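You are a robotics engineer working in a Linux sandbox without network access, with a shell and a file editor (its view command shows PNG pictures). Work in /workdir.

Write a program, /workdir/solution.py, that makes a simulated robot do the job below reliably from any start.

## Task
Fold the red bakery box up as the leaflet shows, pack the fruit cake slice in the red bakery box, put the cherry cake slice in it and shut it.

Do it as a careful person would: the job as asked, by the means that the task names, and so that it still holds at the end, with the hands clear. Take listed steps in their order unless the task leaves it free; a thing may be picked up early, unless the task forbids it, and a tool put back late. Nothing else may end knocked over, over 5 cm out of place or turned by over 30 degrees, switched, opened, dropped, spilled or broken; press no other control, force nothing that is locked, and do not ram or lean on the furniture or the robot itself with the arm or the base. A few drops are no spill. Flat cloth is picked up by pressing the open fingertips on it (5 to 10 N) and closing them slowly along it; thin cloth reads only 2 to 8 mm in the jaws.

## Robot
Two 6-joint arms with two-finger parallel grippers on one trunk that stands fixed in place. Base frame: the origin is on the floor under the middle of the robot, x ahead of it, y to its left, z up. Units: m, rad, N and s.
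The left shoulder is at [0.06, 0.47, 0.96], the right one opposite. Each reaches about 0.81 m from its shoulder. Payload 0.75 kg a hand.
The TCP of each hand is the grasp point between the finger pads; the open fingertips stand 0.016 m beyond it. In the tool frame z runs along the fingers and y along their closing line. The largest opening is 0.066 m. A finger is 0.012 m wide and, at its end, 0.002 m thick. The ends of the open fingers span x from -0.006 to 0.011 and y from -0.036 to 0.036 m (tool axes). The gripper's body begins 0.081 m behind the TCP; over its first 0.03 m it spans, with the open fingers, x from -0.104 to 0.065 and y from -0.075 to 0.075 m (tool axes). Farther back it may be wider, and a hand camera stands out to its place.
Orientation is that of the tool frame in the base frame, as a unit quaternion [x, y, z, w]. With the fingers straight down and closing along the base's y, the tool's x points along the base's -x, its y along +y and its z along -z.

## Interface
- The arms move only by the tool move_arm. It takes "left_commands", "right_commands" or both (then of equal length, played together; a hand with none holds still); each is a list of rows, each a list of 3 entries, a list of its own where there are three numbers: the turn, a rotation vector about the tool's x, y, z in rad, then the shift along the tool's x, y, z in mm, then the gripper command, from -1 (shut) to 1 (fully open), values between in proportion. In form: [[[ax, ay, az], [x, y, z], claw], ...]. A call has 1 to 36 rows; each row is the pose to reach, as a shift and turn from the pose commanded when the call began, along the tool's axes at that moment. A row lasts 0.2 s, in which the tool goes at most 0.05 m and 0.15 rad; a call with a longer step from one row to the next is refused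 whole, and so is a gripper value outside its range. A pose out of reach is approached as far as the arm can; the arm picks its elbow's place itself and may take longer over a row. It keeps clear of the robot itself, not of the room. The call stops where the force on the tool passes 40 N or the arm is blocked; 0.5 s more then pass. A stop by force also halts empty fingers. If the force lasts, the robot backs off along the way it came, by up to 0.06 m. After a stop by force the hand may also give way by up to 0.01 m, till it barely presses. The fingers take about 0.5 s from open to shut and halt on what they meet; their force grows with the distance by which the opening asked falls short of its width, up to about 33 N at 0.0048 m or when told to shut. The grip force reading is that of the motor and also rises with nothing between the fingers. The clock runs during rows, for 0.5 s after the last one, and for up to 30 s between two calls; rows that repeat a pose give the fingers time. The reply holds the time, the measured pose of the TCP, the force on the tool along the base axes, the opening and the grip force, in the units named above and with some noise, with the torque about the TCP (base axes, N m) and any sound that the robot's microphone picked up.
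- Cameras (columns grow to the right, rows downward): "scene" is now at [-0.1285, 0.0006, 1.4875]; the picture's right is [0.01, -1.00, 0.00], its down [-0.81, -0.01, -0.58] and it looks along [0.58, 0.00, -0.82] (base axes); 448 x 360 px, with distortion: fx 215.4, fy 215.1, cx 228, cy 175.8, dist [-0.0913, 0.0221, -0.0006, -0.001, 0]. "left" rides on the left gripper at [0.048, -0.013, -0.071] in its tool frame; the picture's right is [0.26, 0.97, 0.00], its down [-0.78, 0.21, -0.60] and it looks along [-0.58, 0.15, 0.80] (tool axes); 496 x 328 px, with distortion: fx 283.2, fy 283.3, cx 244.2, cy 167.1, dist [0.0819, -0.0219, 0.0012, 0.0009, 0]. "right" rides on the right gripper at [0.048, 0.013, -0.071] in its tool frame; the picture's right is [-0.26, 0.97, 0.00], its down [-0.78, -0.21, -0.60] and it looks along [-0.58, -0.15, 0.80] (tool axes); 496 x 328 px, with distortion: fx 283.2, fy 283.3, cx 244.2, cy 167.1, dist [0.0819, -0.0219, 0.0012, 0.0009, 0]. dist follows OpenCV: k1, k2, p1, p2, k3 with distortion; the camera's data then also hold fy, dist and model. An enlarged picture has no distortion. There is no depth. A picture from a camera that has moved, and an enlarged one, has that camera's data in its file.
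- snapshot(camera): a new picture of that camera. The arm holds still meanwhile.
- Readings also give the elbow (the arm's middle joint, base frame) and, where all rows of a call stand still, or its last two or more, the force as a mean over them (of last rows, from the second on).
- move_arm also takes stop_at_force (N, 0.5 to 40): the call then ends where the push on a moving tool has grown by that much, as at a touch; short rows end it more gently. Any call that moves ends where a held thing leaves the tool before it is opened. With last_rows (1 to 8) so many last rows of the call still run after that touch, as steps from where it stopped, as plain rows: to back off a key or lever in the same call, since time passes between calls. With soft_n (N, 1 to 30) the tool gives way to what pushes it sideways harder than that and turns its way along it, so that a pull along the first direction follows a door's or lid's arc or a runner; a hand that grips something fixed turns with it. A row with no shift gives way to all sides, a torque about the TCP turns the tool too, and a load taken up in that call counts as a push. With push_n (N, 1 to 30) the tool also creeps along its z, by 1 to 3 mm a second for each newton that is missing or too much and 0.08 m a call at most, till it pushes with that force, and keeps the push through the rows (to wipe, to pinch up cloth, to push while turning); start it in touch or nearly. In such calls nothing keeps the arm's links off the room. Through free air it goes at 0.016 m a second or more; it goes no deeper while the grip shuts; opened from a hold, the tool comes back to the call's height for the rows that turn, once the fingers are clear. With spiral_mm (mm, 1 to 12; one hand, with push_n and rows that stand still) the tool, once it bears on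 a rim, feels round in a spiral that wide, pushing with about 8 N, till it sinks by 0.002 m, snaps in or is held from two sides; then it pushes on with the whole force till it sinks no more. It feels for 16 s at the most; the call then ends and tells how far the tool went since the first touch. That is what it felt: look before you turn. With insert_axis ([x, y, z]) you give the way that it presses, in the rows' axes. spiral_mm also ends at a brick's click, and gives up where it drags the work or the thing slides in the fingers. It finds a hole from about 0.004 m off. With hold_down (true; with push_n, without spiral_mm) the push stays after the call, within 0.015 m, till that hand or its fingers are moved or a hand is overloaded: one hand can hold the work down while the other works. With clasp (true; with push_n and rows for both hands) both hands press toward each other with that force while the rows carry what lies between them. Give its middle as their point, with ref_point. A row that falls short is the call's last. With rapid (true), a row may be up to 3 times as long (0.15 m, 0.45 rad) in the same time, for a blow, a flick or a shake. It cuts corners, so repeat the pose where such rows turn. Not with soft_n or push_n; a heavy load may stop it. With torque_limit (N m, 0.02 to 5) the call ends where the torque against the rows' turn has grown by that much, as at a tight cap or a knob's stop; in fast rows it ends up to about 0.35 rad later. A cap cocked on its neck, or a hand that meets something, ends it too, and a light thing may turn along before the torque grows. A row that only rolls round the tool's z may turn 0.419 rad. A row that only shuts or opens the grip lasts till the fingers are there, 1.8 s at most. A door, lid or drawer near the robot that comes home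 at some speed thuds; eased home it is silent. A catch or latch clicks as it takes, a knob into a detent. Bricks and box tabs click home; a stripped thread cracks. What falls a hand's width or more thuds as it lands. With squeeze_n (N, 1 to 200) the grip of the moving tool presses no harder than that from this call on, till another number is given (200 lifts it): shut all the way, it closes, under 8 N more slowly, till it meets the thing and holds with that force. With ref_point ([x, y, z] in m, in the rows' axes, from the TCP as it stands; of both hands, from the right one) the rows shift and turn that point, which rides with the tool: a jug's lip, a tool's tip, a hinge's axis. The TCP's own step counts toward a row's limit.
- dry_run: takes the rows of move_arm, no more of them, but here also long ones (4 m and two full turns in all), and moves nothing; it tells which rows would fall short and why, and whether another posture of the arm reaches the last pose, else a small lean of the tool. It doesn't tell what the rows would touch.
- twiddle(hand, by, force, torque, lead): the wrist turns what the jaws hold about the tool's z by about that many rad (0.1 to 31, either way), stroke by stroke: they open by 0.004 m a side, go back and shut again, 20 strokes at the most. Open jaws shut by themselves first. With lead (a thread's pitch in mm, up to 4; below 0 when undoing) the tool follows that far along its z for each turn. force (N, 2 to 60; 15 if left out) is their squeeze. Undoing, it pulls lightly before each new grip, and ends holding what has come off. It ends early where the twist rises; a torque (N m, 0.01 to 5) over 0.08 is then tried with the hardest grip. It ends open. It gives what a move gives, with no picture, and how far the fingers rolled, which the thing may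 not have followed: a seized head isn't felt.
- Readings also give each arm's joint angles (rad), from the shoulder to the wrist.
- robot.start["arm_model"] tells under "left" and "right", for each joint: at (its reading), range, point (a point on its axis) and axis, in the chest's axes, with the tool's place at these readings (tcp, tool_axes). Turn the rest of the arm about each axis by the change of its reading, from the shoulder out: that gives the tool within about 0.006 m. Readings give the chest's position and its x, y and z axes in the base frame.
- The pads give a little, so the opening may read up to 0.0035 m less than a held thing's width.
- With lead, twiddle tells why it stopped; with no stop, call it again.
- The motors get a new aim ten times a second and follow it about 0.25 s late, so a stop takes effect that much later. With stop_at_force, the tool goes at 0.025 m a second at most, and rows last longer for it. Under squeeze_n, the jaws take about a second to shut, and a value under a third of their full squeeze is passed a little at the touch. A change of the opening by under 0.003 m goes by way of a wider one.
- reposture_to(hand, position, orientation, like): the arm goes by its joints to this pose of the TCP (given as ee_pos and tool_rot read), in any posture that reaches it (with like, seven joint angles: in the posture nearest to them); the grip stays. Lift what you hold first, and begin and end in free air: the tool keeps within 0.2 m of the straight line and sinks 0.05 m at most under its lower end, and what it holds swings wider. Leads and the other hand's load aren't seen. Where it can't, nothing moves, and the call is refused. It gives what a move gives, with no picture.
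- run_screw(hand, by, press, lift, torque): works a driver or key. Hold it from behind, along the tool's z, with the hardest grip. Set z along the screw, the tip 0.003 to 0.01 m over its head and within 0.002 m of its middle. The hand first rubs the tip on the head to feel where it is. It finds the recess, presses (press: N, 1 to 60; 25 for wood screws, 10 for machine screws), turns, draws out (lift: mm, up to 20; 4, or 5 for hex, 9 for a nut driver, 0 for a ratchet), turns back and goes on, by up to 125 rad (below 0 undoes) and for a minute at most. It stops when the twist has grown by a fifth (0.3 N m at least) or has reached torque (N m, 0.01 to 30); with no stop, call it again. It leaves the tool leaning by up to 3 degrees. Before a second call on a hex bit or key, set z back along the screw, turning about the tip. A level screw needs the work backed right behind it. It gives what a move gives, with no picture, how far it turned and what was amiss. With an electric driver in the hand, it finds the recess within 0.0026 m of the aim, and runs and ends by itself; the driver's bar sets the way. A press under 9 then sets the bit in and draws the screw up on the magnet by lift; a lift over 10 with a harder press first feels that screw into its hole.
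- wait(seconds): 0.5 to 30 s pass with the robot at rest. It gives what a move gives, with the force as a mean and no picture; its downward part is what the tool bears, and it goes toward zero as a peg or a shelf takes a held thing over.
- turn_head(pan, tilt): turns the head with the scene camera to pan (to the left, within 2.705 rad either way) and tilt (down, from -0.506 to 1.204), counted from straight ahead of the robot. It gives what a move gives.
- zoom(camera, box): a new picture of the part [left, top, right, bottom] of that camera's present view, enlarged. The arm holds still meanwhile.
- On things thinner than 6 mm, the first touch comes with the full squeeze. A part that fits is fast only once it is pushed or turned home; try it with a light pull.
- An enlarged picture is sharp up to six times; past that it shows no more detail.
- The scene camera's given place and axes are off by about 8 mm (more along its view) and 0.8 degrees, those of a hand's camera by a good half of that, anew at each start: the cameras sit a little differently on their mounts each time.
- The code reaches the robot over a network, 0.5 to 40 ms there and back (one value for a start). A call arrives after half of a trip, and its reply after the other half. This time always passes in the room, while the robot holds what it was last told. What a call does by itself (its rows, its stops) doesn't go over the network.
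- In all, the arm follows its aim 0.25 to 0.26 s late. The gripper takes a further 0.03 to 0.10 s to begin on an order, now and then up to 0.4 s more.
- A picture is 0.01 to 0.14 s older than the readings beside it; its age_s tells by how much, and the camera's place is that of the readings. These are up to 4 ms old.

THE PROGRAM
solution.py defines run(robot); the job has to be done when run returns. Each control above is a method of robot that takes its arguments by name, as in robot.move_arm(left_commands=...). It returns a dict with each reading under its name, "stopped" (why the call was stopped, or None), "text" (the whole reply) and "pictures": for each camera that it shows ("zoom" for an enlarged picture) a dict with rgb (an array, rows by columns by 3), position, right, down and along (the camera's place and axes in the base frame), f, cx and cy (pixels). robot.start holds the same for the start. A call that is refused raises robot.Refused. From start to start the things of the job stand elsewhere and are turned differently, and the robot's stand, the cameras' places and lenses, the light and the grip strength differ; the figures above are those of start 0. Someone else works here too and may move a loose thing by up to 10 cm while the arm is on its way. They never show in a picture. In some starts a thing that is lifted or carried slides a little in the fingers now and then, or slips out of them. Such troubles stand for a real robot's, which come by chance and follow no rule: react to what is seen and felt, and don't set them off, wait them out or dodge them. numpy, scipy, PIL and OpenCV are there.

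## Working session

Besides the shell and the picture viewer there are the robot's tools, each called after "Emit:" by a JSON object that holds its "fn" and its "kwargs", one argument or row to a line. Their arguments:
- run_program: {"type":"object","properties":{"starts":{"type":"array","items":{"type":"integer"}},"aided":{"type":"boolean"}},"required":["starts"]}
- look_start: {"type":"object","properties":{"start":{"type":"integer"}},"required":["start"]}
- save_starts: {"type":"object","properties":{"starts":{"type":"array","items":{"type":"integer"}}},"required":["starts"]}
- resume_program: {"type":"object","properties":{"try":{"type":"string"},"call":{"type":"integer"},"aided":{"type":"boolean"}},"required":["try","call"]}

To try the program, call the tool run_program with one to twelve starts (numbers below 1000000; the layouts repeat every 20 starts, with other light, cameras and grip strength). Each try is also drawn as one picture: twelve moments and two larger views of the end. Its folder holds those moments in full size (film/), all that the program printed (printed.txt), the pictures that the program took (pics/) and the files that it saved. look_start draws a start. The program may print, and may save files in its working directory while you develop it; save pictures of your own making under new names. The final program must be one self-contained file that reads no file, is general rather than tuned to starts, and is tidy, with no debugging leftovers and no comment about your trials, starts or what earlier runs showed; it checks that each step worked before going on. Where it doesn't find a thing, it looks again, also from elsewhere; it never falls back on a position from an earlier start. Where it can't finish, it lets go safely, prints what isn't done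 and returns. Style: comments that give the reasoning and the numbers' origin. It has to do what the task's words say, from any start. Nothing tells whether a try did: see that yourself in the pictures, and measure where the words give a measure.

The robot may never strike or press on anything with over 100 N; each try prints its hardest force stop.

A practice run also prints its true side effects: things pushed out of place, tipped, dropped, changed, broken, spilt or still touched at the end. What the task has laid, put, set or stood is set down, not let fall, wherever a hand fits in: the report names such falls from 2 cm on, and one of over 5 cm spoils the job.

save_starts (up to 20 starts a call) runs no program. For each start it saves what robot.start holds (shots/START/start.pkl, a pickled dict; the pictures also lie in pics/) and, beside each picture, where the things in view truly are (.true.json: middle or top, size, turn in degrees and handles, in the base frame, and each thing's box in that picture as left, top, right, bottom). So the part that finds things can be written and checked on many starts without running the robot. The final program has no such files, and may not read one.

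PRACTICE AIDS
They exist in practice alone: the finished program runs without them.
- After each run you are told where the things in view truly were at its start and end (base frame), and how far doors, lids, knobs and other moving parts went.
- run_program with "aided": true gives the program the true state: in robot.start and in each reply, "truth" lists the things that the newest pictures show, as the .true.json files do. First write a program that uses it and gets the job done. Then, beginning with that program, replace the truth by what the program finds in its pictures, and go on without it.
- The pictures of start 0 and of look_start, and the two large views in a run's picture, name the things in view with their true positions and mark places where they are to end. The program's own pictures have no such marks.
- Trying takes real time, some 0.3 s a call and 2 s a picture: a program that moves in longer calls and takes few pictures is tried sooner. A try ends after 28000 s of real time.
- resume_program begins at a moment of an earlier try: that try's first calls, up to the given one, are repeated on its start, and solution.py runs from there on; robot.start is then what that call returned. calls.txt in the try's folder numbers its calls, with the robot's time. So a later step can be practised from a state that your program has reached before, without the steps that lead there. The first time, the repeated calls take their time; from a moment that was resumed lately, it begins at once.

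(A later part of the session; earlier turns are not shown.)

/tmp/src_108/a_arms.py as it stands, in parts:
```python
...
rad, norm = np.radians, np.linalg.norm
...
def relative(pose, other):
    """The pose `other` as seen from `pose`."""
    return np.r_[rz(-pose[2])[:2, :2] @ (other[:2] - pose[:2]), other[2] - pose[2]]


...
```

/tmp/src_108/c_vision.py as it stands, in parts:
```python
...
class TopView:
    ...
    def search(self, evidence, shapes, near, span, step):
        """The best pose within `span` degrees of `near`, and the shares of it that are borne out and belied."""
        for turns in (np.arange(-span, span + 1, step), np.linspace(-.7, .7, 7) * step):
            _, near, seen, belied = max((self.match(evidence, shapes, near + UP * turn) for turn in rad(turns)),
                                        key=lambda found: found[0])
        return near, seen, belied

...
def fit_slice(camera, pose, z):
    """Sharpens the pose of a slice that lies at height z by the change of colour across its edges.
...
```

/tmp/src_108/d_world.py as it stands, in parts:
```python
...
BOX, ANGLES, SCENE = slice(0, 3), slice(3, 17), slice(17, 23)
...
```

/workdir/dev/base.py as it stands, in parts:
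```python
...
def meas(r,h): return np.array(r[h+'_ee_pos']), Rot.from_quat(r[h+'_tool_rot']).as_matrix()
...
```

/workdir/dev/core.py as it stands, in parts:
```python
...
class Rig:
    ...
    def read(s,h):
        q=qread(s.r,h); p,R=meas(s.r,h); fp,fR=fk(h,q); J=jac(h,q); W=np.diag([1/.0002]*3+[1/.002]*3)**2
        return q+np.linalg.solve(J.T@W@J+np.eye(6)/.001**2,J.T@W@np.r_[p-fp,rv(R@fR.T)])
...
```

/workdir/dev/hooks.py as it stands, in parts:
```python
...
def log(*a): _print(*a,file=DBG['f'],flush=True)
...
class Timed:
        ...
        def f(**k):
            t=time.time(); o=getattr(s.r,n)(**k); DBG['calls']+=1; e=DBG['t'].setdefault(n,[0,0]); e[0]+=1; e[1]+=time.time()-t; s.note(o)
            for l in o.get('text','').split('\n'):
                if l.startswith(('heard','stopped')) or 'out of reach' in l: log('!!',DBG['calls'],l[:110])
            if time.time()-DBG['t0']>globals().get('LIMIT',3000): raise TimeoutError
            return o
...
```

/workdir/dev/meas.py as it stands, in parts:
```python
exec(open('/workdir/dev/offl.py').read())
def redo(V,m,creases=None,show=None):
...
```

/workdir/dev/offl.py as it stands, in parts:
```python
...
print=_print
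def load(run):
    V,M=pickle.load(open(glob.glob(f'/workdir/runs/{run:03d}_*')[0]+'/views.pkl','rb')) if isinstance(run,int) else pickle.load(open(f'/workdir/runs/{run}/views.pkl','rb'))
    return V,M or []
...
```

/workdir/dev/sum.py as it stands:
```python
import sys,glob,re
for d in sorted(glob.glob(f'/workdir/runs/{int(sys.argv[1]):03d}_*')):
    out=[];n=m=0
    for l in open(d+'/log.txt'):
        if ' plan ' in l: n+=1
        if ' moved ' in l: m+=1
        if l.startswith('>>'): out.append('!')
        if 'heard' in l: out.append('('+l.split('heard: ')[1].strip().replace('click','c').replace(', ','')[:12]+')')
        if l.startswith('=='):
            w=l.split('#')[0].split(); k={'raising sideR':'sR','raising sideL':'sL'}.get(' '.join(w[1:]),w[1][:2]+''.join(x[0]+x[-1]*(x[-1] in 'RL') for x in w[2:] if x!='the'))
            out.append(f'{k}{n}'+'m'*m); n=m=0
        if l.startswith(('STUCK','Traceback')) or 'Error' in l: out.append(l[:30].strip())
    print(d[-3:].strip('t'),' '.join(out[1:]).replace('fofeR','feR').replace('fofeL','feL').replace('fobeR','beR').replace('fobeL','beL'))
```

Emit:
{"fn": "run_program", "kwargs": {
  "starts": [74,79,77,65,69,82,87,88,90,92,95,93],
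  "aided": true
}}

```text
start 74: the program ran to its end; ended at 775 s after 599 calls; force stops 1, the hardest at 40 N; side effects: none; picture: runs/109_start74/film.png
truly, at the start (base frame, m): red bakery box middle [0.427, 0.15, 0.741], turned 67.0 degrees; fruit cake slice middle [0.538, -0.122, 0.76], turned -38.0 degrees; red bakery box inside top [0.425, 0.15, 0.743], turned 67.0 degrees; cherry cake slice middle [0.597, -0.054, 0.76], turned -45.0 degrees; red bakery box right side middle [0.467, 0.244, 0.741], turned to -0.0 degrees (shut 90.0, open 0.0); red bakery box right back ear middle [0.376, 0.283, 0.741], turned to 0.0 degrees (shut 90.0, open 0.0); red bakery box back wall middle [0.335, 0.189, 0.741], turned to -0.0 degrees (shut 90.0, open 0.0); red bakery box right front ear middle [0.559, 0.204, 0.741], turned to -0.0 degrees (shut 90.0, open 0.0); red bakery box right lid wing middle [0.281, 0.312, 0.741], turned to 0.0 degrees (shut 90.0, open 0.0); red bakery box front wall middle [0.518, 0.11, 0.741], turned to -0.0 degrees (shut 90.0, open 0.0); red bakery box lid middle [0.248, 0.226, 0.741], turned to 0.0 degrees (shut 90.0, open 0.0); red bakery box wall top middle [0.545, 0.099, 0.741], turned to -0.0 degrees (shut 90.0, open 0.0); red bakery box leaflet middle [0.687, 0.325, 0.873], turned -42.0 degrees; red bakery box left side middle [0.386, 0.056, 0.741], turned to -0.0 degrees (shut 90.0, open 0.0); red bakery box left back ear middle [0.295, 0.095, 0.741], turned to 0.0 degrees (shut 90.0, open 0.0); red bakery box inner wall middle [0.571, 0.088, 0.741], turned to 0.0 degrees (shut 90.0, open 0.0)
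truly, at the end (base frame, m): red bakery box middle [0.359, 0.02, 0.741], turned -2.0 degrees; red bakery box leaflet middle [0.687, 0.325, 0.873], turned -42.0 degrees; red bakery box back wall middle [0.362, 0.095, 0.767], turned to 87.5 degrees (shut 90.0, open 0.0)
truly, parts that move: red bakery box right side turns from 90 (shut) to 0 (open) degrees: -0 at the start, -0 to 140.8 on the way, 89.3 at the end; red bakery box right back ear turns from 90 (shut) to 0 (open) degrees: 0 at the start, -12.8 to 161.7 on the way, 89.6 at the end; red bakery box back wall turns from 90 (shut) to 0 (open) degrees: -0 at the start, -1.1 to 91.3 on the way, 87.5 at the end; red bakery box right front ear turns from 90 (shut) to 0 (open) degrees: -0 at the start, -12.8 to 138.2 on the way, 89.6 at the end; red bakery box right lid wing turns from 90 (shut) to 0 (open) degrees: 0 at the start, -0.3 to 172 on the way, 99.6 at the end; red bakery box front wall turns from 90 (shut) to 0 (open) degrees: -0 at the start, -0.1 to 90.5 on the way, 89.5 at the end; red bakery box lid turns from 90 (shut) to 0 (open) degrees: 0 at the start, -0.8 to 91.7 on the way, 91.7 at the end; red bakery box wall top turns from 90 (shut) to 0 (open) degrees: -0 at the start, -0 to 96.4 on the way, 83.1 at the end
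raising the front wall: stopped in row 6 (right hand): the force on the tool passed its li

start 79: the program ran to its end; ended at 672 s after 480 calls; force stops 1, the hardest at 40 N; side effects: none; picture: runs/109_start79/film.png
truly, at the start (base frame, m): red bakery box middle [0.437, 0.033, 0.741], turned -15.0 degrees; fruit cake slice middle [0.436, -0.326, 0.76], turned -80.0 degrees; red bakery box inside top [0.438, 0.035, 0.743], turned -15.0 degrees; cherry cake slice middle [0.526, -0.316, 0.76], turned -87.0 degrees; red bakery box left side middle [0.338, 0.06, 0.741], turned to -0.0 degrees (shut 90.0, open 0.0); red bakery box left back ear middle [0.365, 0.156, 0.741], turned to 0.0 degrees (shut 90.0, open 0.0); red bakery box left front ear middle [0.312, -0.037, 0.741], turned to -0.0 degrees (shut 90.0, open 0.0); red bakery box back wall middle [0.463, 0.13, 0.741], turned to -0.0 degrees (shut 90.0, open 0.0); red bakery box front wall middle [0.411, -0.063, 0.741], turned to -0.0 degrees (shut 90.0, open 0.0); red bakery box left lid wing middle [0.4, 0.248, 0.741], turned to 0.0 degrees (shut 90.0, open 0.0); red bakery box wall top middle [0.403, -0.091, 0.741], turned to -0.0 degrees (shut 90.0, open 0.0); red bakery box lid middle [0.488, 0.221, 0.741], turned to 0.0 degrees (shut 90.0, open 0.0); red bakery box inner wall middle [0.396, -0.118, 0.741], turned to 0.0 degrees (shut 90.0, open 0.0); red bakery box right side middle [0.536, 0.006, 0.741], turned to -0.0 degrees (shut 90.0, open 0.0); red bakery box right back ear middle [0.561, 0.102, 0.741], turned to 0.0 degrees (shut 90.0, open 0.0); red bakery box right front ear middle [0.509, -0.09, 0.741], turned to -0.0 degrees (shut 90.0, open 0.0)
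truly, at the end (base frame, m): red bakery box middle [0.378, 0.027, 0.741], turned -2.0 degrees; serving board middle [0.481, -0.321, 0.745], turned -83.0 degrees; red bakery box back wall middle [0.381, 0.102, 0.767], turned to 87.6 degrees (shut 90.0, open 0.0)
truly, parts that move: red bakery box left side turns from 90 (shut) to 0 (open) degrees: -0 at the start, -0 to 137 on the way, 89.4 at the end; red bakery box left back ear turns from 90 (shut) to 0 (open) degrees: 0 at the start, -4.9 to 154.4 on the way, 89.5 at the end; red bakery box left front ear turns from 90 (shut) to 0 (open) degrees: -0 at the start, -4.9 to 137 on the way, 89.6 at the end; red bakery box back wall turns from 90 (shut) to 0 (open) degrees: -0 at the start, -0.2 to 91.2 on the way, 87.6 at the end; red bakery box front wall turns from 90 (shut) to 0 (open) degrees: -0 at the start, -0.1 to 90.5 on the way, 89.5 at the end; red bakery box left lid wing turns from 90 (shut) to 0 (open) degrees: 0 at the start, 0 to 172 on the way, 100.2 at the end; red bakery box wall top turns from 90 (shut) to 0 (open) degrees: -0 at the start, -0.1 to 97.4 on the way, 82.5 at the end; red bakery box lid turns from 90 (shut) to 0 (open) degrees: 0 at the start, -0.8 to 92 on the way, 92 at the end
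raising sideL: stopped in row 5 (left hand): the force on the tool passed its limit at 40

start 77: the program ran to its end; ended at 662 s after 458 calls; force stops 0; side effects: none; picture: runs/109_start77/film.png
truly, at the start (base frame, m): red bakery box middle [0.473, -0.006, 0.741], turned 9.0 degrees; fruit cake slice middle [0.355, -0.317, 0.76], turned -94.0 degrees; red bakery box inside top [0.473, -0.005, 0.743], turned 9.0 degrees; cherry cake slice middle [0.444, -0.328, 0.76], turned -101.0 degrees; serving board middle [0.4, -0.323, 0.745], turned -97.0 degrees; red bakery box left side middle [0.372, -0.022, 0.741], turned to -0.0 degrees (shut 90.0, open 0.0); red bakery box left back ear middle [0.357, 0.076, 0.741], turned to 0.0 degrees (shut 90.0, open 0.0); red bakery box left front ear middle [0.388, -0.121, 0.741], turned to -0.0 degrees (shut 90.0, open 0.0); red bakery box inner wall middle [0.498, -0.162, 0.741], turned to 0.0 degrees (shut 90.0, open 0.0); red bakery box wall top middle [0.493, -0.134, 0.741], turned to -0.0 degrees (shut 90.0, open 0.0); red bakery box left lid wing middle [0.353, 0.175, 0.741], turned to 0.0 degrees (shut 90.0, open 0.0); red bakery box back wall middle [0.458, 0.092, 0.741], turned to -0.0 degrees (shut 90.0, open 0.0); red bakery box front wall middle [0.489, -0.105, 0.741], turned to -0.0 degrees (shut 90.0, open 0.0); red bakery box lid middle [0.444, 0.186, 0.741], turned to 0.0 degrees (shut 90.0, open 0.0); red bakery box right side middle [0.574, 0.009, 0.741], turned to -0.0 degrees (shut 90.0, open 0.0); red bakery box right back ear middle [0.559, 0.107, 0.741], turned to 0.0 degrees (shut 90.0, open 0.0)
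truly, at the end (base frame, m): red bakery box middle [0.354, 0.025, 0.741], turned -2.0 degrees; serving board middle [0.4, -0.323, 0.745], turned -97.0 degrees; red bakery box back wall middle [0.356, 0.1, 0.767], turned to 87.6 degrees (shut 90.0, open 0.0)
truly, parts that move: red bakery box left side turns from 90 (shut) to 0 (open) degrees: -0 at the start, -0 to 139.9 on the way, 89.3 at the end; red bakery box left back ear turns from 90 (shut) to 0 (open) degrees: 0 at the start, -11 to 159 on the way, 90.6 at the end; red bakery box left front ear turns from 90 (shut) to 0 (open) degrees: -0 at the start, -11 to 134.9 on the way, 89.6 at the end; red bakery box inner wall turns from 90 (shut) to 0 (open) degrees: 0 at the start, 0 to 111.5 on the way, 96.9 at the end; red bakery box wall top turns from 90 (shut) to 0 (open) degrees: -0 at the start, -0.1 to 97.3 on the way, 82.2 at the end; red bakery box left lid wing turns from 90 (shut) to 0 (open) degrees: 0 at the start, 0 to 172 on the way, 99.7 at the end; red bakery box back wall turns from 90 (shut) to 0 (open) degrees: -0 at the start, -1.1 to 91.2 on the way, 87.6 at the end; red bakery box front wall turns from 90 (shut) to 0 (open) degrees: -0 at the start, -0.1 to 90.5 on the way, 89.5 at the end

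start 65: the program ran to its end; ended at 677 s after 474 calls; force stops 0; side effects: none; picture: runs/109_start65/film.png
truly, at the start (base frame, m): red bakery box middle [0.349, 0.092, 0.741], turned 44.0 degrees; fruit cake slice middle [0.532, -0.085, 0.76], turned -38.0 degrees; red bakery box inside top [0.348, 0.093, 0.743], turned 44.0 degrees; cherry cake slice middle [0.591, -0.017, 0.76], turned -45.0 degrees; red bakery box left front ear middle [0.346, -0.051, 0.741], turned to -0.0 degrees (shut 90.0, open 0.0); red bakery box left side middle [0.276, 0.02, 0.741], turned to -0.0 degrees (shut 90.0, open 0.0); red bakery box wall top middle [0.439, 0.0, 0.741], turned to -0.0 degrees (shut 90.0, open 0.0); red bakery box front wall middle [0.419, 0.02, 0.741], turned to -0.0 degrees (shut 90.0, open 0.0); red bakery box inner wall middle [0.459, -0.021, 0.741], turned to -0.0 degrees (shut 90.0, open 0.0); red bakery box back wall middle [0.279, 0.163, 0.741], turned to -0.0 degrees (shut 90.0, open 0.0); red bakery box left back ear middle [0.207, 0.092, 0.741], turned to 0.0 degrees (shut 90.0, open 0.0); serving board middle [0.562, -0.051, 0.745], turned -41.0 degrees; red bakery box right front ear middle [0.492, 0.091, 0.741], turned to -0.0 degrees (shut 90.0, open 0.0); red bakery box lid middle [0.213, 0.231, 0.741], turned to 0.0 degrees (shut 90.0, open 0.0); red bakery box right back ear middle [0.353, 0.234, 0.741], turned to 0.0 degrees (shut 90.0, open 0.0); red bakery box right side middle [0.422, 0.163, 0.741], turned to -0.0 degrees (shut 90.0, open 0.0)
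truly, at the end (base frame, m): red bakery box leaflet middle [0.555, 0.503, 0.873], turned -45.0 degrees; red bakery box back wall middle [0.336, 0.116, 0.767], turned to 87.7 degrees (shut 90.0, open 0.0)
truly, parts that move: red bakery box left front ear turns from 90 (shut) to 0 (open) degrees: -0 at the start, -5.5 to 138.5 on the way, 89.6 at the end; red bakery box left side turns from 90 (shut) to 0 (open) degrees: -0 at the start, -0 to 137.3 on the way, 89.6 at the end; red bakery box wall top turns from 90 (shut) to 0 (open) degrees: -0 at the start, -0 to 98.3 on the way, 87.8 at the end; red bakery box front wall turns from 90 (shut) to 0 (open) degrees: -0 at the start, -0.1 to 90.5 on the way, 89.4 at the end; red bakery box inner wall turns from 90 (shut) to 0 (open) degrees: -0 at the start, -0 to 109.7 on the way, 91.4 at the end; red bakery box back wall turns from 90 (shut) to 0 (open) degrees: -0 at the start, -1.3 to 90.6 on the way, 87.7 at the end; red bakery box left back ear turns from 90 (shut) to 0 (open) degrees: 0 at the start, -5.4 to 158.9 on the way, 89.9 at the end; red bakery box right front ear turns from 90 (shut) to 0 (open) degrees: -0 at the start, -11.8 to 137.5 on the way, 89.6 at the end

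start 69: the program ran to its end; ended at 646 s after 476 calls; force stops 1, the hardest at 40 N; side effects: none; picture: runs/109_start69/film.png
truly, at the start (base frame, m): red bakery box middle [0.418, 0.147, 0.741], turned 13.0 degrees; fruit cake slice middle [0.531, -0.103, 0.76], turned -60.0 degrees; red bakery box inside top [0.417, 0.149, 0.743], turned 13.0 degrees; cherry cake slice middle [0.611, -0.062, 0.76], turned -67.0 degrees; red bakery box left side middle [0.318, 0.124, 0.741], turned to -0.0 degrees (shut 90.0, open 0.0); red bakery box left back ear middle [0.296, 0.221, 0.741], turned to 0.0 degrees (shut 90.0, open 0.0); red bakery box back wall middle [0.395, 0.244, 0.741], turned to -0.0 degrees (shut 90.0, open 0.0); red bakery box left front ear middle [0.341, 0.027, 0.741], turned to -0.0 degrees (shut 90.0, open 0.0); red bakery box inner wall middle [0.453, -0.006, 0.741], turned to 0.0 degrees (shut 90.0, open 0.0); red bakery box left lid wing middle [0.285, 0.319, 0.741], turned to 0.0 degrees (shut 90.0, open 0.0); red bakery box front wall middle [0.44, 0.05, 0.741], turned to -0.0 degrees (shut 90.0, open 0.0); red bakery box wall top middle [0.446, 0.022, 0.741], turned to -0.0 degrees (shut 90.0, open 0.0); red bakery box lid middle [0.374, 0.336, 0.741], turned to 0.0 degrees (shut 90.0, open 0.0); red bakery box right side middle [0.517, 0.17, 0.741], turned to -0.0 degrees (shut 90.0, open 0.0); red bakery box right back ear middle [0.495, 0.267, 0.741], turned to 0.0 degrees (shut 90.0, open 0.0); serving board middle [0.571, -0.083, 0.745], turned -63.0 degrees
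truly, at the end (base frame, m): red bakery box middle [0.35, 0.029, 0.741], turned -1.0 degrees; red bakery box leaflet middle [0.658, 0.388, 0.873], turned -38.0 degrees; red bakery box back wall middle [0.351, 0.104, 0.767], turned to 87.6 degrees (shut 90.0, open 0.0)
truly, parts that move: red bakery box left side turns from 90 (shut) to 0 (open) degrees: -0 at the start, -0 to 139.2 on the way, 89.4 at the end; red bakery box left back ear turns from 90 (shut) to 0 (open) degrees: 0 at the start, -9.5 to 154.7 on the way, 89.4 at the end; red bakery box back wall turns from 90 (shut) to 0 (open) degrees: -0 at the start, -0.4 to 90.7 on the way, 87.6 at the end; red bakery box left front ear turns from 90 (shut) to 0 (open) degrees: -0 at the start, -9.5 to 139.8 on the way, 89.8 at the end; red bakery box inner wall turns from 90 (shut) to 0 (open) degrees: 0 at the start, 0 to 110.4 on the way, 97.9 at the end; red bakery box left lid wing turns from 90 (shut) to 0 (open) degrees: 0 at the start, 0 to 172 on the way, 100 at the end; red bakery box front wall turns from 90 (shut) to 0 (open) degrees: -0 at the start, -0 to 91.9 on the way, 89.5 at the end; red bakery box wall top turns from 90 (shut) to 0 (open) degrees: -0 at the start, -0 to 97.4 on the way, 81.2 at the end
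raising the front wall: stopped in row 5 (right hand): the force on the tool passed its li

start 82: the program ran to its end; ended at 794 s after 535 calls; force stops 1, the hardest at 40 N; side effects: sb fruit broken; picture: runs/109_start82/film.png
truly, at the start (base frame, m): red bakery box middle [0.352, 0.206, 0.741], turned 58.0 degrees; fruit cake slice middle [0.472, -0.037, 0.76], turned -44.0 degrees; red bakery box inside top [0.351, 0.207, 0.743], turned 58.0 degrees; cherry cake slice middle [0.538, 0.025, 0.76], turned -51.0 degrees; red bakery box right side middle [0.407, 0.292, 0.741], turned to -0.0 degrees (shut 90.0, open 0.0); red bakery box right back ear middle [0.323, 0.345, 0.741], turned to 0.0 degrees (shut 90.0, open 0.0); red bakery box leaflet middle [0.59, 0.429, 0.873], turned -39.0 degrees; red bakery box right front ear middle [0.491, 0.238, 0.741], turned to -0.0 degrees (shut 90.0, open 0.0); red bakery box back wall middle [0.268, 0.259, 0.741], turned to -0.0 degrees (shut 90.0, open 0.0); red bakery box front wall middle [0.437, 0.152, 0.741], turned to -0.0 degrees (shut 90.0, open 0.0); red bakery box wall top middle [0.461, 0.137, 0.741], turned to -0.0 degrees (shut 90.0, open 0.0); red bakery box right lid wing middle [0.234, 0.388, 0.741], turned to 0.0 degrees (shut 90.0, open 0.0); red bakery box inner wall middle [0.485, 0.122, 0.741], turned to 0.0 degrees (shut 90.0, open 0.0); red bakery box left front ear middle [0.382, 0.066, 0.741], turned to -0.0 degrees (shut 90.0, open 0.0); red bakery box left side middle [0.298, 0.119, 0.741], turned to -0.0 degrees (shut 90.0, open 0.0); red bakery box lid middle [0.188, 0.309, 0.741], turned to 0.0 degrees (shut 90.0, open 0.0)
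truly, at the end (base frame, m): red bakery box middle [0.342, 0.088, 0.741], turned -3.0 degrees; red bakery box leaflet middle [0.59, 0.429, 0.873], turned -39.0 degrees; red bakery box back wall middle [0.347, 0.163, 0.767], turned to 87.2 degrees (shut 90.0, open 0.0); red bakery box lid middle [0.343, 0.095, 0.799], turned to 87.6 degrees (shut 90.0, open 0.0)
truly, parts that move: red bakery box right side turns from 90 (shut) to 0 (open) degrees: -0 at the start, -0 to 138.9 on the way, 89.8 at the end; red bakery box right back ear turns from 90 (shut) to 0 (open) degrees: 0 at the start, -8.9 to 163.2 on the way, 89.4 at the end; red bakery box right front ear turns from 90 (shut) to 0 (open) degrees: -0 at the start, -8.9 to 138.1 on the way, 89.6 at the end; red bakery box back wall turns from 90 (shut) to 0 (open) degrees: -0 at the start, -1 to 91.3 on the way, 87.2 at the end; red bakery box front wall turns from 90 (shut) to 0 (open) degrees: -0 at the start, -0.1 to 90.5 on the way, 89.4 at the end; red bakery box wall top turns from 90 (shut) to 0 (open) degrees: -0 at the start, -0 to 97.7 on the way, 85.8 at the end; red bakery box right lid wing turns from 90 (shut) to 0 (open) degrees: 0 at the start, 0 to 172 on the way, 103.4 at the end; red bakery box inner wall turns from 90 (shut) to 0 (open) degrees: 0 at the start, 0 to 102.2 on the way, 93.3 at the end
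raising the front wall: stopped in row 5 (right hand): the force on the tool passed its li

start 87: the program ran to its end; ended at 670 s after 475 calls; force stops 0; side effects: none; picture: runs/109_start87/film.png
truly, at the start (base frame, m): red bakery box middle [0.406, 0.188, 0.741], turned 68.0 degrees; fruit cake slice middle [0.507, -0.116, 0.76], turned -47.0 degrees; red bakery box inside top [0.404, 0.189, 0.743], turned 68.0 degrees; cherry cake slice middle [0.576, -0.059, 0.76], turned -54.0 degrees; red bakery box left back ear middle [0.275, 0.132, 0.741], turned to 0.0 degrees (shut 90.0, open 0.0); red bakery box back wall middle [0.313, 0.226, 0.741], turned to -0.0 degrees (shut 90.0, open 0.0); red bakery box left side middle [0.367, 0.094, 0.741], turned to -0.0 degrees (shut 90.0, open 0.0); red bakery box left lid wing middle [0.188, 0.179, 0.741], turned to 0.0 degrees (shut 90.0, open 0.0); red bakery box lid middle [0.226, 0.262, 0.741], turned to 0.0 degrees (shut 90.0, open 0.0); red bakery box right back ear middle [0.353, 0.32, 0.741], turned to 0.0 degrees (shut 90.0, open 0.0); red bakery box right side middle [0.445, 0.283, 0.741], turned to -0.0 degrees (shut 90.0, open 0.0); red bakery box right lid wing middle [0.258, 0.348, 0.741], turned to 0.0 degrees (shut 90.0, open 0.0); red bakery box left front ear middle [0.459, 0.056, 0.741], turned to -0.0 degrees (shut 90.0, open 0.0); red bakery box front wall middle [0.498, 0.15, 0.741], turned to -0.0 degrees (shut 90.0, open 0.0); red bakery box wall top middle [0.525, 0.139, 0.741], turned to -0.0 degrees (shut 90.0, open 0.0); red bakery box right front ear middle [0.537, 0.245, 0.741], turned to -0.0 degrees (shut 90.0, open 0.0)
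truly, at the end (base frame, m): red bakery box leaflet middle [0.673, 0.345, 0.873], turned -50.0 degrees; red bakery box back wall middle [0.365, 0.101, 0.767], turned to 89.2 degrees (shut 90.0, open 0.0)
truly, parts that move: red bakery box left back ear turns from 90 (shut) to 0 (open) degrees: 0 at the start, -9.1 to 157.2 on the way, 91.2 at the end; red bakery box back wall turns from 90 (shut) to 0 (open) degrees: -0 at the start, -0.4 to 91.1 on the way, 89.2 at the end; red bakery box left side turns from 90 (shut) to 0 (open) degrees: -0 at the start, -0 to 139 on the way, 89.3 at the end; red bakery box left lid wing turns from 90 (shut) to 0 (open) degrees: 0 at the start, 0 to 172 on the way, 99.9 at the end; red bakery box lid turns from 90 (shut) to 0 (open) degrees: 0 at the start, -0.8 to 91.5 on the way, 91.5 at the end; red bakery box right back ear turns from 90 (shut) to 0 (open) degrees: 0 at the start, -11.2 to 158.4 on the way, 89.5 at the end; red bakery box right side turns from 90 (shut) to 0 (open) degrees: -0 at the start, -0 to 140.1 on the way, 89.3 at the end; red bakery box right lid wing turns from 90 (shut) to 0 (open) degrees: 0 at the start, 0 to 172 on the way, 99.2 at the end

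start 88: the program ran to its end; ended at 725 s after 550 calls; force stops 2, the hardest at 40 N; side effects: none; picture: runs/109_start88/film.png
truly, at the start (base frame, m): red bakery box middle [0.335, 0.139, 0.741], turned 45.0 degrees; fruit cake slice middle [0.535, -0.081, 0.76], turned -59.0 degrees; red bakery box inside top [0.333, 0.14, 0.743], turned 45.0 degrees; cherry cake slice middle [0.615, -0.039, 0.76], turned -66.0 degrees; red bakery box right back ear middle [0.337, 0.281, 0.741], turned to 0.0 degrees (shut 90.0, open 0.0); red bakery box right side middle [0.407, 0.21, 0.741], turned to -0.0 degrees (shut 90.0, open 0.0); red bakery box back wall middle [0.265, 0.21, 0.741], turned to -0.0 degrees (shut 90.0, open 0.0); red bakery box right lid wing middle [0.261, 0.343, 0.741], turned to 0.0 degrees (shut 90.0, open 0.0); red bakery box right front ear middle [0.477, 0.139, 0.741], turned to -0.0 degrees (shut 90.0, open 0.0); red bakery box lid middle [0.198, 0.277, 0.741], turned to 0.0 degrees (shut 90.0, open 0.0); red bakery box front wall middle [0.405, 0.068, 0.741], turned to -0.0 degrees (shut 90.0, open 0.0); red bakery box left side middle [0.262, 0.067, 0.741], turned to -0.0 degrees (shut 90.0, open 0.0); red bakery box wall top middle [0.425, 0.047, 0.741], turned to -0.0 degrees (shut 90.0, open 0.0); red bakery box inner wall middle [0.445, 0.027, 0.741], turned to 0.0 degrees (shut 90.0, open 0.0); red bakery box left front ear middle [0.332, -0.004, 0.741], turned to -0.0 degrees (shut 90.0, open 0.0); red bakery box leaflet middle [0.61, 0.443, 0.873], turned -35.0 degrees
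truly, at the end (base frame, m): red bakery box middle [0.36, 0.03, 0.741], turned -2.0 degrees; red bakery box leaflet middle [0.61, 0.443, 0.873], turned -35.0 degrees; red bakery box back wall middle [0.363, 0.105, 0.767], turned to 87.5 degrees (shut 90.0, open 0.0)
truly, parts that move: red bakery box right back ear turns from 90 (shut) to 0 (open) degrees: 0 at the start, -9.4 to 160.5 on the way, 89.8 at the end; red bakery box right side turns from 90 (shut) to 0 (open) degrees: -0 at the start, -0 to 139.2 on the way, 89.4 at the end; red bakery box back wall turns from 90 (shut) to 0 (open) degrees: -0 at the start, -0.4 to 91.3 on the way, 87.5 at the end; red bakery box right lid wing turns from 90 (shut) to 0 (open) degrees: 0 at the start, 0 to 172 on the way, 99.1 at the end; red bakery box right front ear turns from 90 (shut) to 0 (open) degrees: -0 at the start, -9.5 to 139.7 on the way, 89.6 at the end; red bakery box lid turns from 90 (shut) to 0 (open) degrees: 0 at the start, -0.7 to 91.8 on the way, 91.8 at the end; red bakery box front wall turns from 90 (shut) to 0 (open) degrees: -0 at the start, -0.2 to 91.4 on the way, 89.6 at the end; red bakery box left side turns from 90 (shut) to 0 (open) degrees: -0 at the start, -0 to 135.9 on the way, 89.2 at the end
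raising sideR: stopped in row 2 (left hand): the force on the tool passed its limit at 40

start 90: the program ran to its end; ended at 711 s after 503 calls; force stops 0; side effects: none; picture: runs/109_start90/film.png
truly, at the start (base frame, m): red bakery box middle [0.508, -0.03, 0.741], turned 3.0 degrees; fruit cake slice middle [0.354, -0.32, 0.76], turned -90.0 degrees; red bakery box inside top [0.508, -0.028, 0.743], turned 3.0 degrees; cherry cake slice middle [0.444, -0.325, 0.76], turned -97.0 degrees; serving board middle [0.399, -0.323, 0.745], turned -93.0 degrees; carousel vane middle [0.452, 0.889, 0.762], turned -87.0 degrees; red bakery box left front ear middle [0.41, -0.134, 0.741], turned to -0.0 degrees (shut 90.0, open 0.0); red bakery box inner wall middle [0.515, -0.187, 0.741], turned to 0.0 degrees (shut 90.0, open 0.0); vane rest middle [0.45, 0.94, 0.75], turned -90.0 degrees; red bakery box wall top middle [0.513, -0.158, 0.741], turned to -0.0 degrees (shut 90.0, open 0.0); red bakery box lid flap middle [0.495, 0.254, 0.741], turned to 0.0 degrees (shut 90.0, open 0.0); red bakery box front wall middle [0.512, -0.129, 0.741], turned to -0.0 degrees (shut 90.0, open 0.0); red bakery box left side middle [0.406, -0.034, 0.741], turned to -0.0 degrees (shut 90.0, open 0.0)
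truly, at the end (base frame, m): red bakery box middle [0.362, 0.025, 0.741], turned -2.0 degrees; serving board middle [0.399, -0.323, 0.745], turned -93.0 degrees; red bakery box back wall middle [0.365, 0.1, 0.767], turned to 87.5 degrees (shut 90.0, open 0.0)
truly, parts that move: red bakery box left front ear turns from 90 (shut) to 0 (open) degrees: -0 at the start, -4 to 135.8 on the way, 89.9 at the end; red bakery box inner wall turns from 90 (shut) to 0 (open) degrees: 0 at the start, 0 to 103.1 on the way, 96.9 at the end; red bakery box wall top turns from 90 (shut) to 0 (open) degrees: -0 at the start, -0 to 98 on the way, 82.2 at the end; red bakery box lid flap turns from 90 (shut) to 0 (open) degrees: 0 at the start, -11.8 to 121.3 on the way, 87.9 at the end; red bakery box front wall turns from 90 (shut) to 0 (open) degrees: -0 at the start, -0.1 to 90.5 on the way, 89.5 at the end; red bakery box left side turns from 90 (shut) to 0 (open) degrees: -0 at the start, -0 to 136.5 on the way, 89.4 at the end; red bakery box left lid wing turns from 90 (shut) to 0 (open) degrees: 0 at the start, 0 to 172 on the way, 100.1 at the end; red bakery box lid turns from 90 (shut) to 0 (open) degrees: 0 at the start, -0.7 to 91.8 on the way, 91.8 at the end

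start 92: the program ran to its end; ended at 750 s after 535 calls; force stops 1, the hardest at 40 N; side effects: none; picture: runs/109_start92/film.png
truly, at the start (base frame, m): red bakery box middle [0.441, 0.203, 0.741], turned 39.0 degrees; fruit cake slice middle [0.522, -0.102, 0.76], turned -60.0 degrees; red bakery box inside top [0.44, 0.204, 0.743], turned 39.0 degrees; cherry cake slice middle [0.602, -0.061, 0.76], turned -67.0 degrees; red bakery box back wall middle [0.378, 0.28, 0.741], turned to -0.0 degrees (shut 90.0, open 0.0); red bakery box right back ear middle [0.457, 0.344, 0.741], turned to 0.0 degrees (shut 90.0, open 0.0); red bakery box lid middle [0.318, 0.354, 0.741], turned to 0.0 degrees (shut 90.0, open 0.0); red bakery box left back ear middle [0.299, 0.215, 0.741], turned to 0.0 degrees (shut 90.0, open 0.0); red bakery box right side middle [0.52, 0.267, 0.741], turned to -0.0 degrees (shut 90.0, open 0.0); red bakery box right lid wing middle [0.387, 0.414, 0.741], turned to 0.0 degrees (shut 90.0, open 0.0); red bakery box left side middle [0.362, 0.138, 0.741], turned to -0.0 degrees (shut 90.0, open 0.0); red bakery box left lid wing middle [0.245, 0.298, 0.741], turned to 0.0 degrees (shut 90.0, open 0.0); red bakery box leaflet middle [0.629, 0.394, 0.873], turned -58.0 degrees; red bakery box lid flap middle [0.261, 0.423, 0.741], turned to 0.0 degrees (shut 90.0, open 0.0); red bakery box front wall middle [0.504, 0.126, 0.741], turned to -0.0 degrees (shut 90.0, open 0.0); red bakery box right front ear middle [0.583, 0.19, 0.741], turned to -0.0 degrees (shut 90.0, open 0.0)
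truly, at the end (base frame, m): red bakery box middle [0.353, 0.036, 0.741], turned -2.0 degrees; red bakery box leaflet middle [0.629, 0.394, 0.873], turned -58.0 degrees; red bakery box back wall middle [0.355, 0.111, 0.767], turned to 87.6 degrees (shut 90.0, open 0.0)
truly, parts that move: red bakery box back wall turns from 90 (shut) to 0 (open) degrees: -0 at the start, -0.4 to 91.2 on the way, 87.6 at the end; red bakery box right back ear turns from 90 (shut) to 0 (open) degrees: 0 at the start, -6.9 to 157.6 on the way, 89.6 at the end; red bakery box lid turns from 90 (shut) to 0 (open) degrees: 0 at the start, -0.5 to 92.8 on the way, 92.8 at the end; red bakery box left back ear turns from 90 (shut) to 0 (open) degrees: 0 at the start, -6 to 156.3 on the way, 89.5 at the end; red bakery box right side turns from 90 (shut) to 0 (open) degrees: -0 at the start, -0 to 137.9 on the way, 89.8 at the end; red bakery box right lid wing turns from 90 (shut) to 0 (open) degrees: 0 at the start, 0 to 172 on the way, 99.5 at the end; red bakery box left side turns from 90 (shut) to 0 (open) degrees: -0 at the start, -0 to 137.5 on the way, 89.4 at the end; red bakery box left lid wing turns from 90 (shut) to 0 (open) degrees: 0 at the start, 0 to 172 on the way, 99.9 at the end
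raising the front wall: stopped in row 20 (right hand): the force on the tool passed its l

start 95: the program ran to its end; ended at 725 s after 519 calls; force stops 1, the hardest at 40 N; side effects: none; picture: runs/109_start95/film.png
truly, at the start (base frame, m): red bakery box middle [0.395, 0.181, 0.741], turned 17.0 degrees; fruit cake slice middle [0.488, -0.145, 0.76], turned -52.0 degrees; red bakery box inside top [0.395, 0.183, 0.743], turned 17.0 degrees; cherry cake slice middle [0.562, -0.093, 0.76], turned -59.0 degrees; red bakery box left side middle [0.298, 0.151, 0.741], turned to -0.0 degrees (shut 90.0, open 0.0); red bakery box left back ear middle [0.269, 0.246, 0.741], turned to 0.0 degrees (shut 90.0, open 0.0); red bakery box left front ear middle [0.327, 0.056, 0.741], turned to -0.0 degrees (shut 90.0, open 0.0); red bakery box back wall middle [0.366, 0.276, 0.741], turned to -0.0 degrees (shut 90.0, open 0.0); red bakery box front wall middle [0.424, 0.085, 0.741], turned to -0.0 degrees (shut 90.0, open 0.0); red bakery box wall top middle [0.433, 0.058, 0.741], turned to -0.0 degrees (shut 90.0, open 0.0); serving board middle [0.525, -0.119, 0.745], turned -55.0 degrees; red bakery box inner wall middle [0.441, 0.031, 0.741], turned to 0.0 degrees (shut 90.0, open 0.0); red bakery box right side middle [0.493, 0.211, 0.741], turned to -0.0 degrees (shut 90.0, open 0.0); red bakery box left lid wing middle [0.25, 0.343, 0.741], turned to 0.0 degrees (shut 90.0, open 0.0); red bakery box lid middle [0.339, 0.367, 0.741], turned to 0.0 degrees (shut 90.0, open 0.0); red bakery box right back ear middle [0.464, 0.306, 0.741], turned to 0.0 degrees (shut 90.0, open 0.0)
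truly, at the end (base frame, m): red bakery box leaflet middle [0.621, 0.421, 0.873], turned -41.0 degrees; red bakery box back wall middle [0.359, 0.095, 0.767], turned to 87.6 degrees (shut 90.0, open 0.0)
truly, parts that move: red bakery box left side turns from 90 (shut) to 0 (open) degrees: -0 at the start, -0 to 136.5 on the way, 89.3 at the end; red bakery box left back ear turns from 90 (shut) to 0 (open) degrees: 0 at the start, -4 to 156.9 on the way, 89.8 at the end; red bakery box left front ear turns from 90 (shut) to 0 (open) degrees: -0 at the start, -4 to 136.6 on the way, 89.9 at the end; red bakery box back wall turns from 90 (shut) to 0 (open) degrees: -0 at the start, -0.2 to 91.1 on the way, 87.6 at the end; red bakery box front wall turns from 90 (shut) to 0 (open) degrees: -0 at the start, -0.1 to 90.6 on the way, 89.5 at the end; red bakery box wall top turns from 90 (shut) to 0 (open) degrees: -0 at the start, -1.4 to 93.4 on the way, 79.2 at the end; red bakery box inner wall turns from 90 (shut) to 0 (open) degrees: 0 at the start, 0 to 109.1 on the way, 99.8 at the end; red bakery box right side turns from 90 (shut) to 0 (open) degrees: -0 at the start, -0 to 135.6 on the way, 89.3 at the end
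raising the front wall: stopped in row 20 (right hand): the force on the tool passed its l
packing the cherry cake slice: stopped in row 4 (right hand): the held thing left the tool

start 93: the program ran to its end; ended at 640 s after 443 calls; force stops 0; side effects: none; picture: runs/109_start93/film.png
truly, at the start (base frame, m): red bakery box middle [0.422, 0.218, 0.741], turned 63.0 degrees; fruit cake slice middle [0.517, -0.119, 0.76], turned -27.0 degrees; red bakery box inside top [0.421, 0.219, 0.743], turned 63.0 degrees; cherry cake slice middle [0.562, -0.042, 0.76], turned -34.0 degrees; red bakery box back wall middle [0.334, 0.264, 0.741], turned to -0.0 degrees (shut 90.0, open 0.0); red bakery box right back ear middle [0.381, 0.355, 0.741], turned to 0.0 degrees (shut 90.0, open 0.0); red bakery box lid middle [0.25, 0.308, 0.741], turned to 0.0 degrees (shut 90.0, open 0.0); red bakery box left back ear middle [0.287, 0.173, 0.741], turned to 0.0 degrees (shut 90.0, open 0.0); red bakery box right side middle [0.469, 0.309, 0.741], turned to -0.0 degrees (shut 90.0, open 0.0); red bakery box right lid wing middle [0.289, 0.39, 0.741], turned to 0.0 degrees (shut 90.0, open 0.0); red bakery box left side middle [0.375, 0.128, 0.741], turned to -0.0 degrees (shut 90.0, open 0.0); red bakery box left lid wing middle [0.205, 0.228, 0.741], turned to 0.0 degrees (shut 90.0, open 0.0); red bakery box front wall middle [0.511, 0.173, 0.741], turned to -0.0 degrees (shut 90.0, open 0.0); red bakery box right front ear middle [0.558, 0.263, 0.741], turned to -0.0 degrees (shut 90.0, open 0.0); red bakery box wall top middle [0.537, 0.159, 0.741], turned to -0.0 degrees (shut 90.0, open 0.0); red bakery box left front ear middle [0.464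, 0.082, 0.741], turned to -0.0 degrees (shut 90.0, open 0.0)
truly, at the end (base frame, m): red bakery box middle [0.357, 0.023, 0.741], turned -1.0 degrees; red bakery box leaflet middle [0.669, 0.343, 0.873], turned -46.0 degrees; red bakery box back wall middle [0.358, 0.098, 0.767], turned to 87.6 degrees (shut 90.0, open 0.0)
truly, parts that move: red bakery box back wall turns from 90 (shut) to 0 (open) degrees: -0 at the start, -1 to 91.4 on the way, 87.6 at the end; red bakery box right back ear turns from 90 (shut) to 0 (open) degrees: 0 at the start, -9.1 to 163.3 on the way, 90.7 at the end; red bakery box lid turns from 90 (shut) to 0 (open) degrees: 0 at the start, -0.8 to 92 on the way, 92 at the end; red bakery box left back ear turns from 90 (shut) to 0 (open) degrees: 0 at the start, -3.4 to 158.1 on the way, 90 at the end; red bakery box right side turns from 90 (shut) to 0 (open) degrees: -0 at the start, -0 to 139 on the way, 90.3 at the end; red bakery box right lid wing turns from 90 (shut) to 0 (open) degrees: 0 at the start, 0 to 158.7 on the way, 92.2 at the end; red bakery box left side turns from 90 (shut) to 0 (open) degrees: -0 at the start, -0 to 136.3 on the way, 89.5 at the end; red bakery box left lid wing turns from 90 (shut) to 0 (open) degrees: 0 at the start, 0 to 163.7 on the way, 94.5 at the end
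```

```bash
cd /workdir; python dev/sum.py 109 | cut -c1-200; sed -n '/== folding the flap/,$p' runs/109_start82/log.txt | cut -c1-200
```

```text
65 sR2 sL2mm feR1m feL1 rafw2 (cc) lofw2 beR1 beL1 rabw1 crl1 fowR2 fowL4 fof1 pafcs1m paccs1 shb1
69 sL2 sR2m feR1m feL1 ! rafw3 (cc) lofw2 beR1 beL1 rabw1 crl1 fowR2 fowL3 fof1 pafcs1m paccs1 shb1
74 sR3m sL2 feR1m feL1 ! rafw7 (cc) lofw2 beR1 beL1 rabw1 crl1 fowR2m fowL2 fof1 pafcs1m paccs1 shb1
77 sL3 sR2m feR1m feL1 rafw2 (cc) lofw2 beR1 beL1 rabw1 crl1 fowR2 fowL2 fof1 pafcs1m paccs1 shb1
79 ! sL4 sR2m feR1m feL1 rafw2 (cc) lofw2 beR1 beL1 rabw1 crl1 fowR2 fowL2 fof1 pafcs1m paccs1 shb1
82 sR2m sL2 feR1m feL1mm ! rafw3mm (cc) lofw2m beR1 beL1m rabw1 crl1 fowR2 fowL2 fof1 pafcs1 paccs1 shb2
87 sR3 sL2 feR1m feL1 rafw2 (cc) lofw2m beR1 beL1 rabw1 crl1 fowR2 fowL3 fof1 pafcs1m paccs1 shb1
88 ! sR3 sL2mm feR1m feL1 rafw3m lofw3 beR1 beL1 (cc) rabw1 crl1 fowR2 fowL2 fof1 pafcs1m paccs1 shb1
90 sL4m sR2m feR1m feL1 rafw2 (cc) lofw2 beR1 beL1 rabw1 crl1 fowR3 fowL3 fof1 pafcs1m paccs1 shb1
92 sR2m sL3 feR1m feL1 ! rafw4m (cc) lofw2 beR1 beL1m rabw1 crl1 fowR2 fowL2 fof1 pafcs1m paccs1 shb1
93 sR2m sL2 feR1m feL1m rafw2 (cc) lofw2 beR1 beL1 rabw1 crl1 fowR2 fowL2 fof1 pafcs1m paccs1 shb1
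95 sL3 sR2m feR1m feL1 ! rafw4 (cc) lofw2 beR1 beL1 rabw1 crl1 fowR2 fowL2 fof1 pafcs1m ! paccs2 shb1
== folding the flap #441 t661 real 997
#446 cherry [544.  25. -51.] 10 back=25
#447 fruit [479. -35. -43.] 10 
#447 plan l2.6/g15/az-25t23[136,-125,19] 0s
#461 cherry [546.  25. -51.] 10  <r 350 92 z1 -1 t0> <f 376 96 z13 88 t0>
#462 fruit [382.  98. -92.] 3.0 
== packing the fruit cake slice #462 t694 real 1025
#465 cherry [545.  27. -52.] 10 
#478 cherry [453. -45. -51.] 10  <c 448 -45 z20 -52 t0>
#478 plan r2.3/g14/az130t22[98,-138,18] 0s
#491 cherry [322.  98. -92.] 3.0  <r 343 90 z1 -3 t0> <f 384 97 z13 93 t0> <c 315 96 z13 -92 t0>
== packing the cherry cake slice #491 t729 real 1056
#491 plan l0.9/g20/az-90t48[0,222,76] r0.8/g14/az0t10[0,-71,33] r0.6/g28/az90t26[-25,-34,150] l0.4/g16/az-105t25[0,88,37] 1s
swing check [(87, 86), (27, 28)]
#518 wait beR=90 back=88 lid=87 wingR=103 flap=92 <f 382 96 z9 92 t2> r[-25 -56  62] F[-5 -8 11] w58.0
#522 wait  <r 342 87 z1 -3 t0> <c 314 93 z13 -92 t0> r[  51 -476  350] F[10  3  4] w66.0
#524 t776 measured back 88(87) lid 85(85) flap 94(92) [351.  89.  -3.] 
#524 plan l0.0/g19/az0t0[0,-42,54] 0s
#529 wait  <f 378 94 z8 93 t4> l[ -2 -46  60] F[ 0 -2 14] w0.0
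#533 wait  l[ 14 307 348] F[12 -4  5] w65.9
#535 t794 measured back 88(87) lid 88(88) flap 92(91) [351.  89.  -3.] 
== shutting the box #535 t794 real 1122
END 1122 794.3 {'move_arm': (270, 466), 'snapshot': (125, 65), 'zoom': (116, 54), 'wait': (20, 68), 'reposture_to': (4, 3)} 
```

```bash
cd /workdir; cat > /tmp/t4.py <<'E'
exec(open('/workdir/dev/offl.py').read())
import re
def rel(T,k):
    b=T['red bakery box']; s=T[k+' cake slice']
    p=relative(np.r_[np.array(b['centre'][:2])*1000,rad(b['yaw'])],np.r_[np.array(s['centre'][:2])*1000,rad(s['yaw'])]); p[2]=(np.degrees(p[2]))%180-90; return p
for d in sorted(glob.glob('/workdir/runs/10[89]_start*')):
    V,M=load(d.split('/')[-1]); out=[]; last=None; meas=[]
    for v in V:
        if v[1]=='scene': last=v
        if v[1]!='slice' or 'dist' in v[2] or v[3][1]!=3: continue
        T=v[6]; f,c=rel(T,'fruit'),rel(T,'cherry'); s='f %.0f/%.0f'%(f[0],f[2])+(' c %.0f/%.0f'%(c[0],c[2]) if norm(c[:2])<80 else '')
        m=relative(last[4][BOX],fit_slice(v[2],fit_slice(v[2],*v[3])[0],3)[0])[0]
        if s not in out: out.append(s); meas.append(round(m))
    L=open(d+'/log.txt').read(); pl=re.findall(r'plan (\S+)',L[L.find('== folding the flap'):])[:2]
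    if out: print(d[-11:],' | '.join(out[:2]),meas[:2],[re.search(r'az\S+?t\d+',p)[0] for p in pl])
E
python /tmp/t4.py; grep -n "def hand_spheres" -B12 -A22 src/a_arms.py
```

```text
108_start60 f 26/0 | f 37/5 c -30/0 [31, -27] ['az99t13', 'az118t12']
108_start61 f 24/0 | f 36/-1 c -29/2 [28, -28] ['az135t12', 'az127t12']
108_start63 f 28/0 | f 36/2 c -30/0 [29, -34] ['az94t13', 'az111t12']
108_start64 f 26/0 | f 31/-1 c -31/-2 [29, -30] ['az-112t12', 'az0t0']
108_start65 f 24/-1 | f 33/1 c -30/-0 [27, -31] ['az-14t13', 'az42t6']
108_start66 f 26/-1 | f 36/0 c -28/-1 [31, -34] ['az85t13', 'az103t12']
108_start69 f 30/0 | f 34/1 c -30/0 [31, -27] ['az95t13', 'az113t12']
108_start71 f 28/-1 | f 37/3 c -27/-1 [31, -26] ['az122t23', 'az130t12']
108_start77 f 26/-1 | f 33/-2 c -30/-1 [29, -29] ['az-91t12', 'az0t0']
108_start78 f 30/0 | f 34/1 c -30/1 [31, -33] ['az112t13', 'az131t12']
109_start65 f 25/0 | f 34/1 c -30/0 [28, -26] ['az-14t13', 'az-23t13']
109_start69 f 31/0 | f 34/1 c -27/1 [31, -32] ['az95t13', 'az114t12']
109_start74 f 28/-1 | f 33/-1 c -30/-1 [30, -32] ['az-9t13', 'az0t0']
109_start77 f 27/-1 | f 33/-1 c -31/0 [30, -31] ['az-92t12', 'az0t0']
109_start79 f 27/-2 | f 34/-1 c -29/-1 [31, -34] ['az102t12', 'az95t12']
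109_start82 f 26/-1 | f 41/6 c -28/1 [26, -29] ['az-25t23', 'az130t22']
109_start87 f 27/0 | f 34/1 c -29/0 [30, -35] ['az135t12', 'az127t12']
109_start88 f 28/-2 | f 30/-1 c -30/0 [29, -32] ['az78t17', 'az89t13']
109_start90 f 28/-1 | f 32/-1 c -30/0 [28, -30] ['az-88t12', 'az0t0']
109_start92 f 27/0 | f 36/1 c -29/1 [30, -34] ['az97t13', 'az115t12']
109_start93 f 26/-1 | f 36/-1 c -29/0 [28, -32] ['az-25t12', 'az0t0']
109_start95 f 27/0 | f 30/1 c -30/0 [30, -33] ['az130t12', 'az78t17']
228-GRIPPER_BODY = (filled((-33, -70, -98), (28, 70, -64), 16, True) + filled((-33, -36, -135), (30, 36, -95), 20)
229-                + filled((-106, -24, -134), (-55, 24, -82), 18, True) + [(-45, 0, -112, 12), (54, 0, -78, 19)]
230-                + [(0, 0, z, 28) for z in (-150, -175, -200)])
231-# A few large spheres, for sorting out pairs of hand paths quickly.
232-ROUGH_HAND = np.array([(-2, 54, -81, 16), (-2, -54, -81, 16), (0, 0, -115, 28), (-86, 0, -108, 20), (54, 0, -78, 19),
233-                       (0, 0, -175, 28), (0, 0, -40, 12)]) - np.r_[TIP, 0]
234-# The corners of the shut fingers, from the tip up.
235-SHUT_FINGERS = np.array([(x, side * y, -u) for u in range(0, 64, 2) for side in (1, -1)
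236-                         for x in (5 + .2 * u, -5 - .35 * u) for y in (.1 * u, 1.85 + .42 * u)])
237-
238-
239-@lru_cache(None)
240:def hand_spheres(width):
241-    """The hand as spheres about the fingertips; those of the fingers come first."""
242-    fingers = []
243-    for side, u in product((1, -1), (1.5, 6, 12, 20, 30, 42, 55, 68)):
244-        r = min(1.9 + .32 * u, 20) / 2
245-        fingers += [(x, side * (width / 2 + .1 * u + r), 16 - u, r)
246-                    for x in np.linspace(-1.7 - .35 * u + r, 8.3 + .2 * u - r, 3)]
247-    return np.array(fingers + GRIPPER_BODY) - np.r_[TIP, 0]
248-
249-
250-FINGER_SPHERES = len(hand_spheres(0)) - len(GRIPPER_BODY)
251-
252-
```

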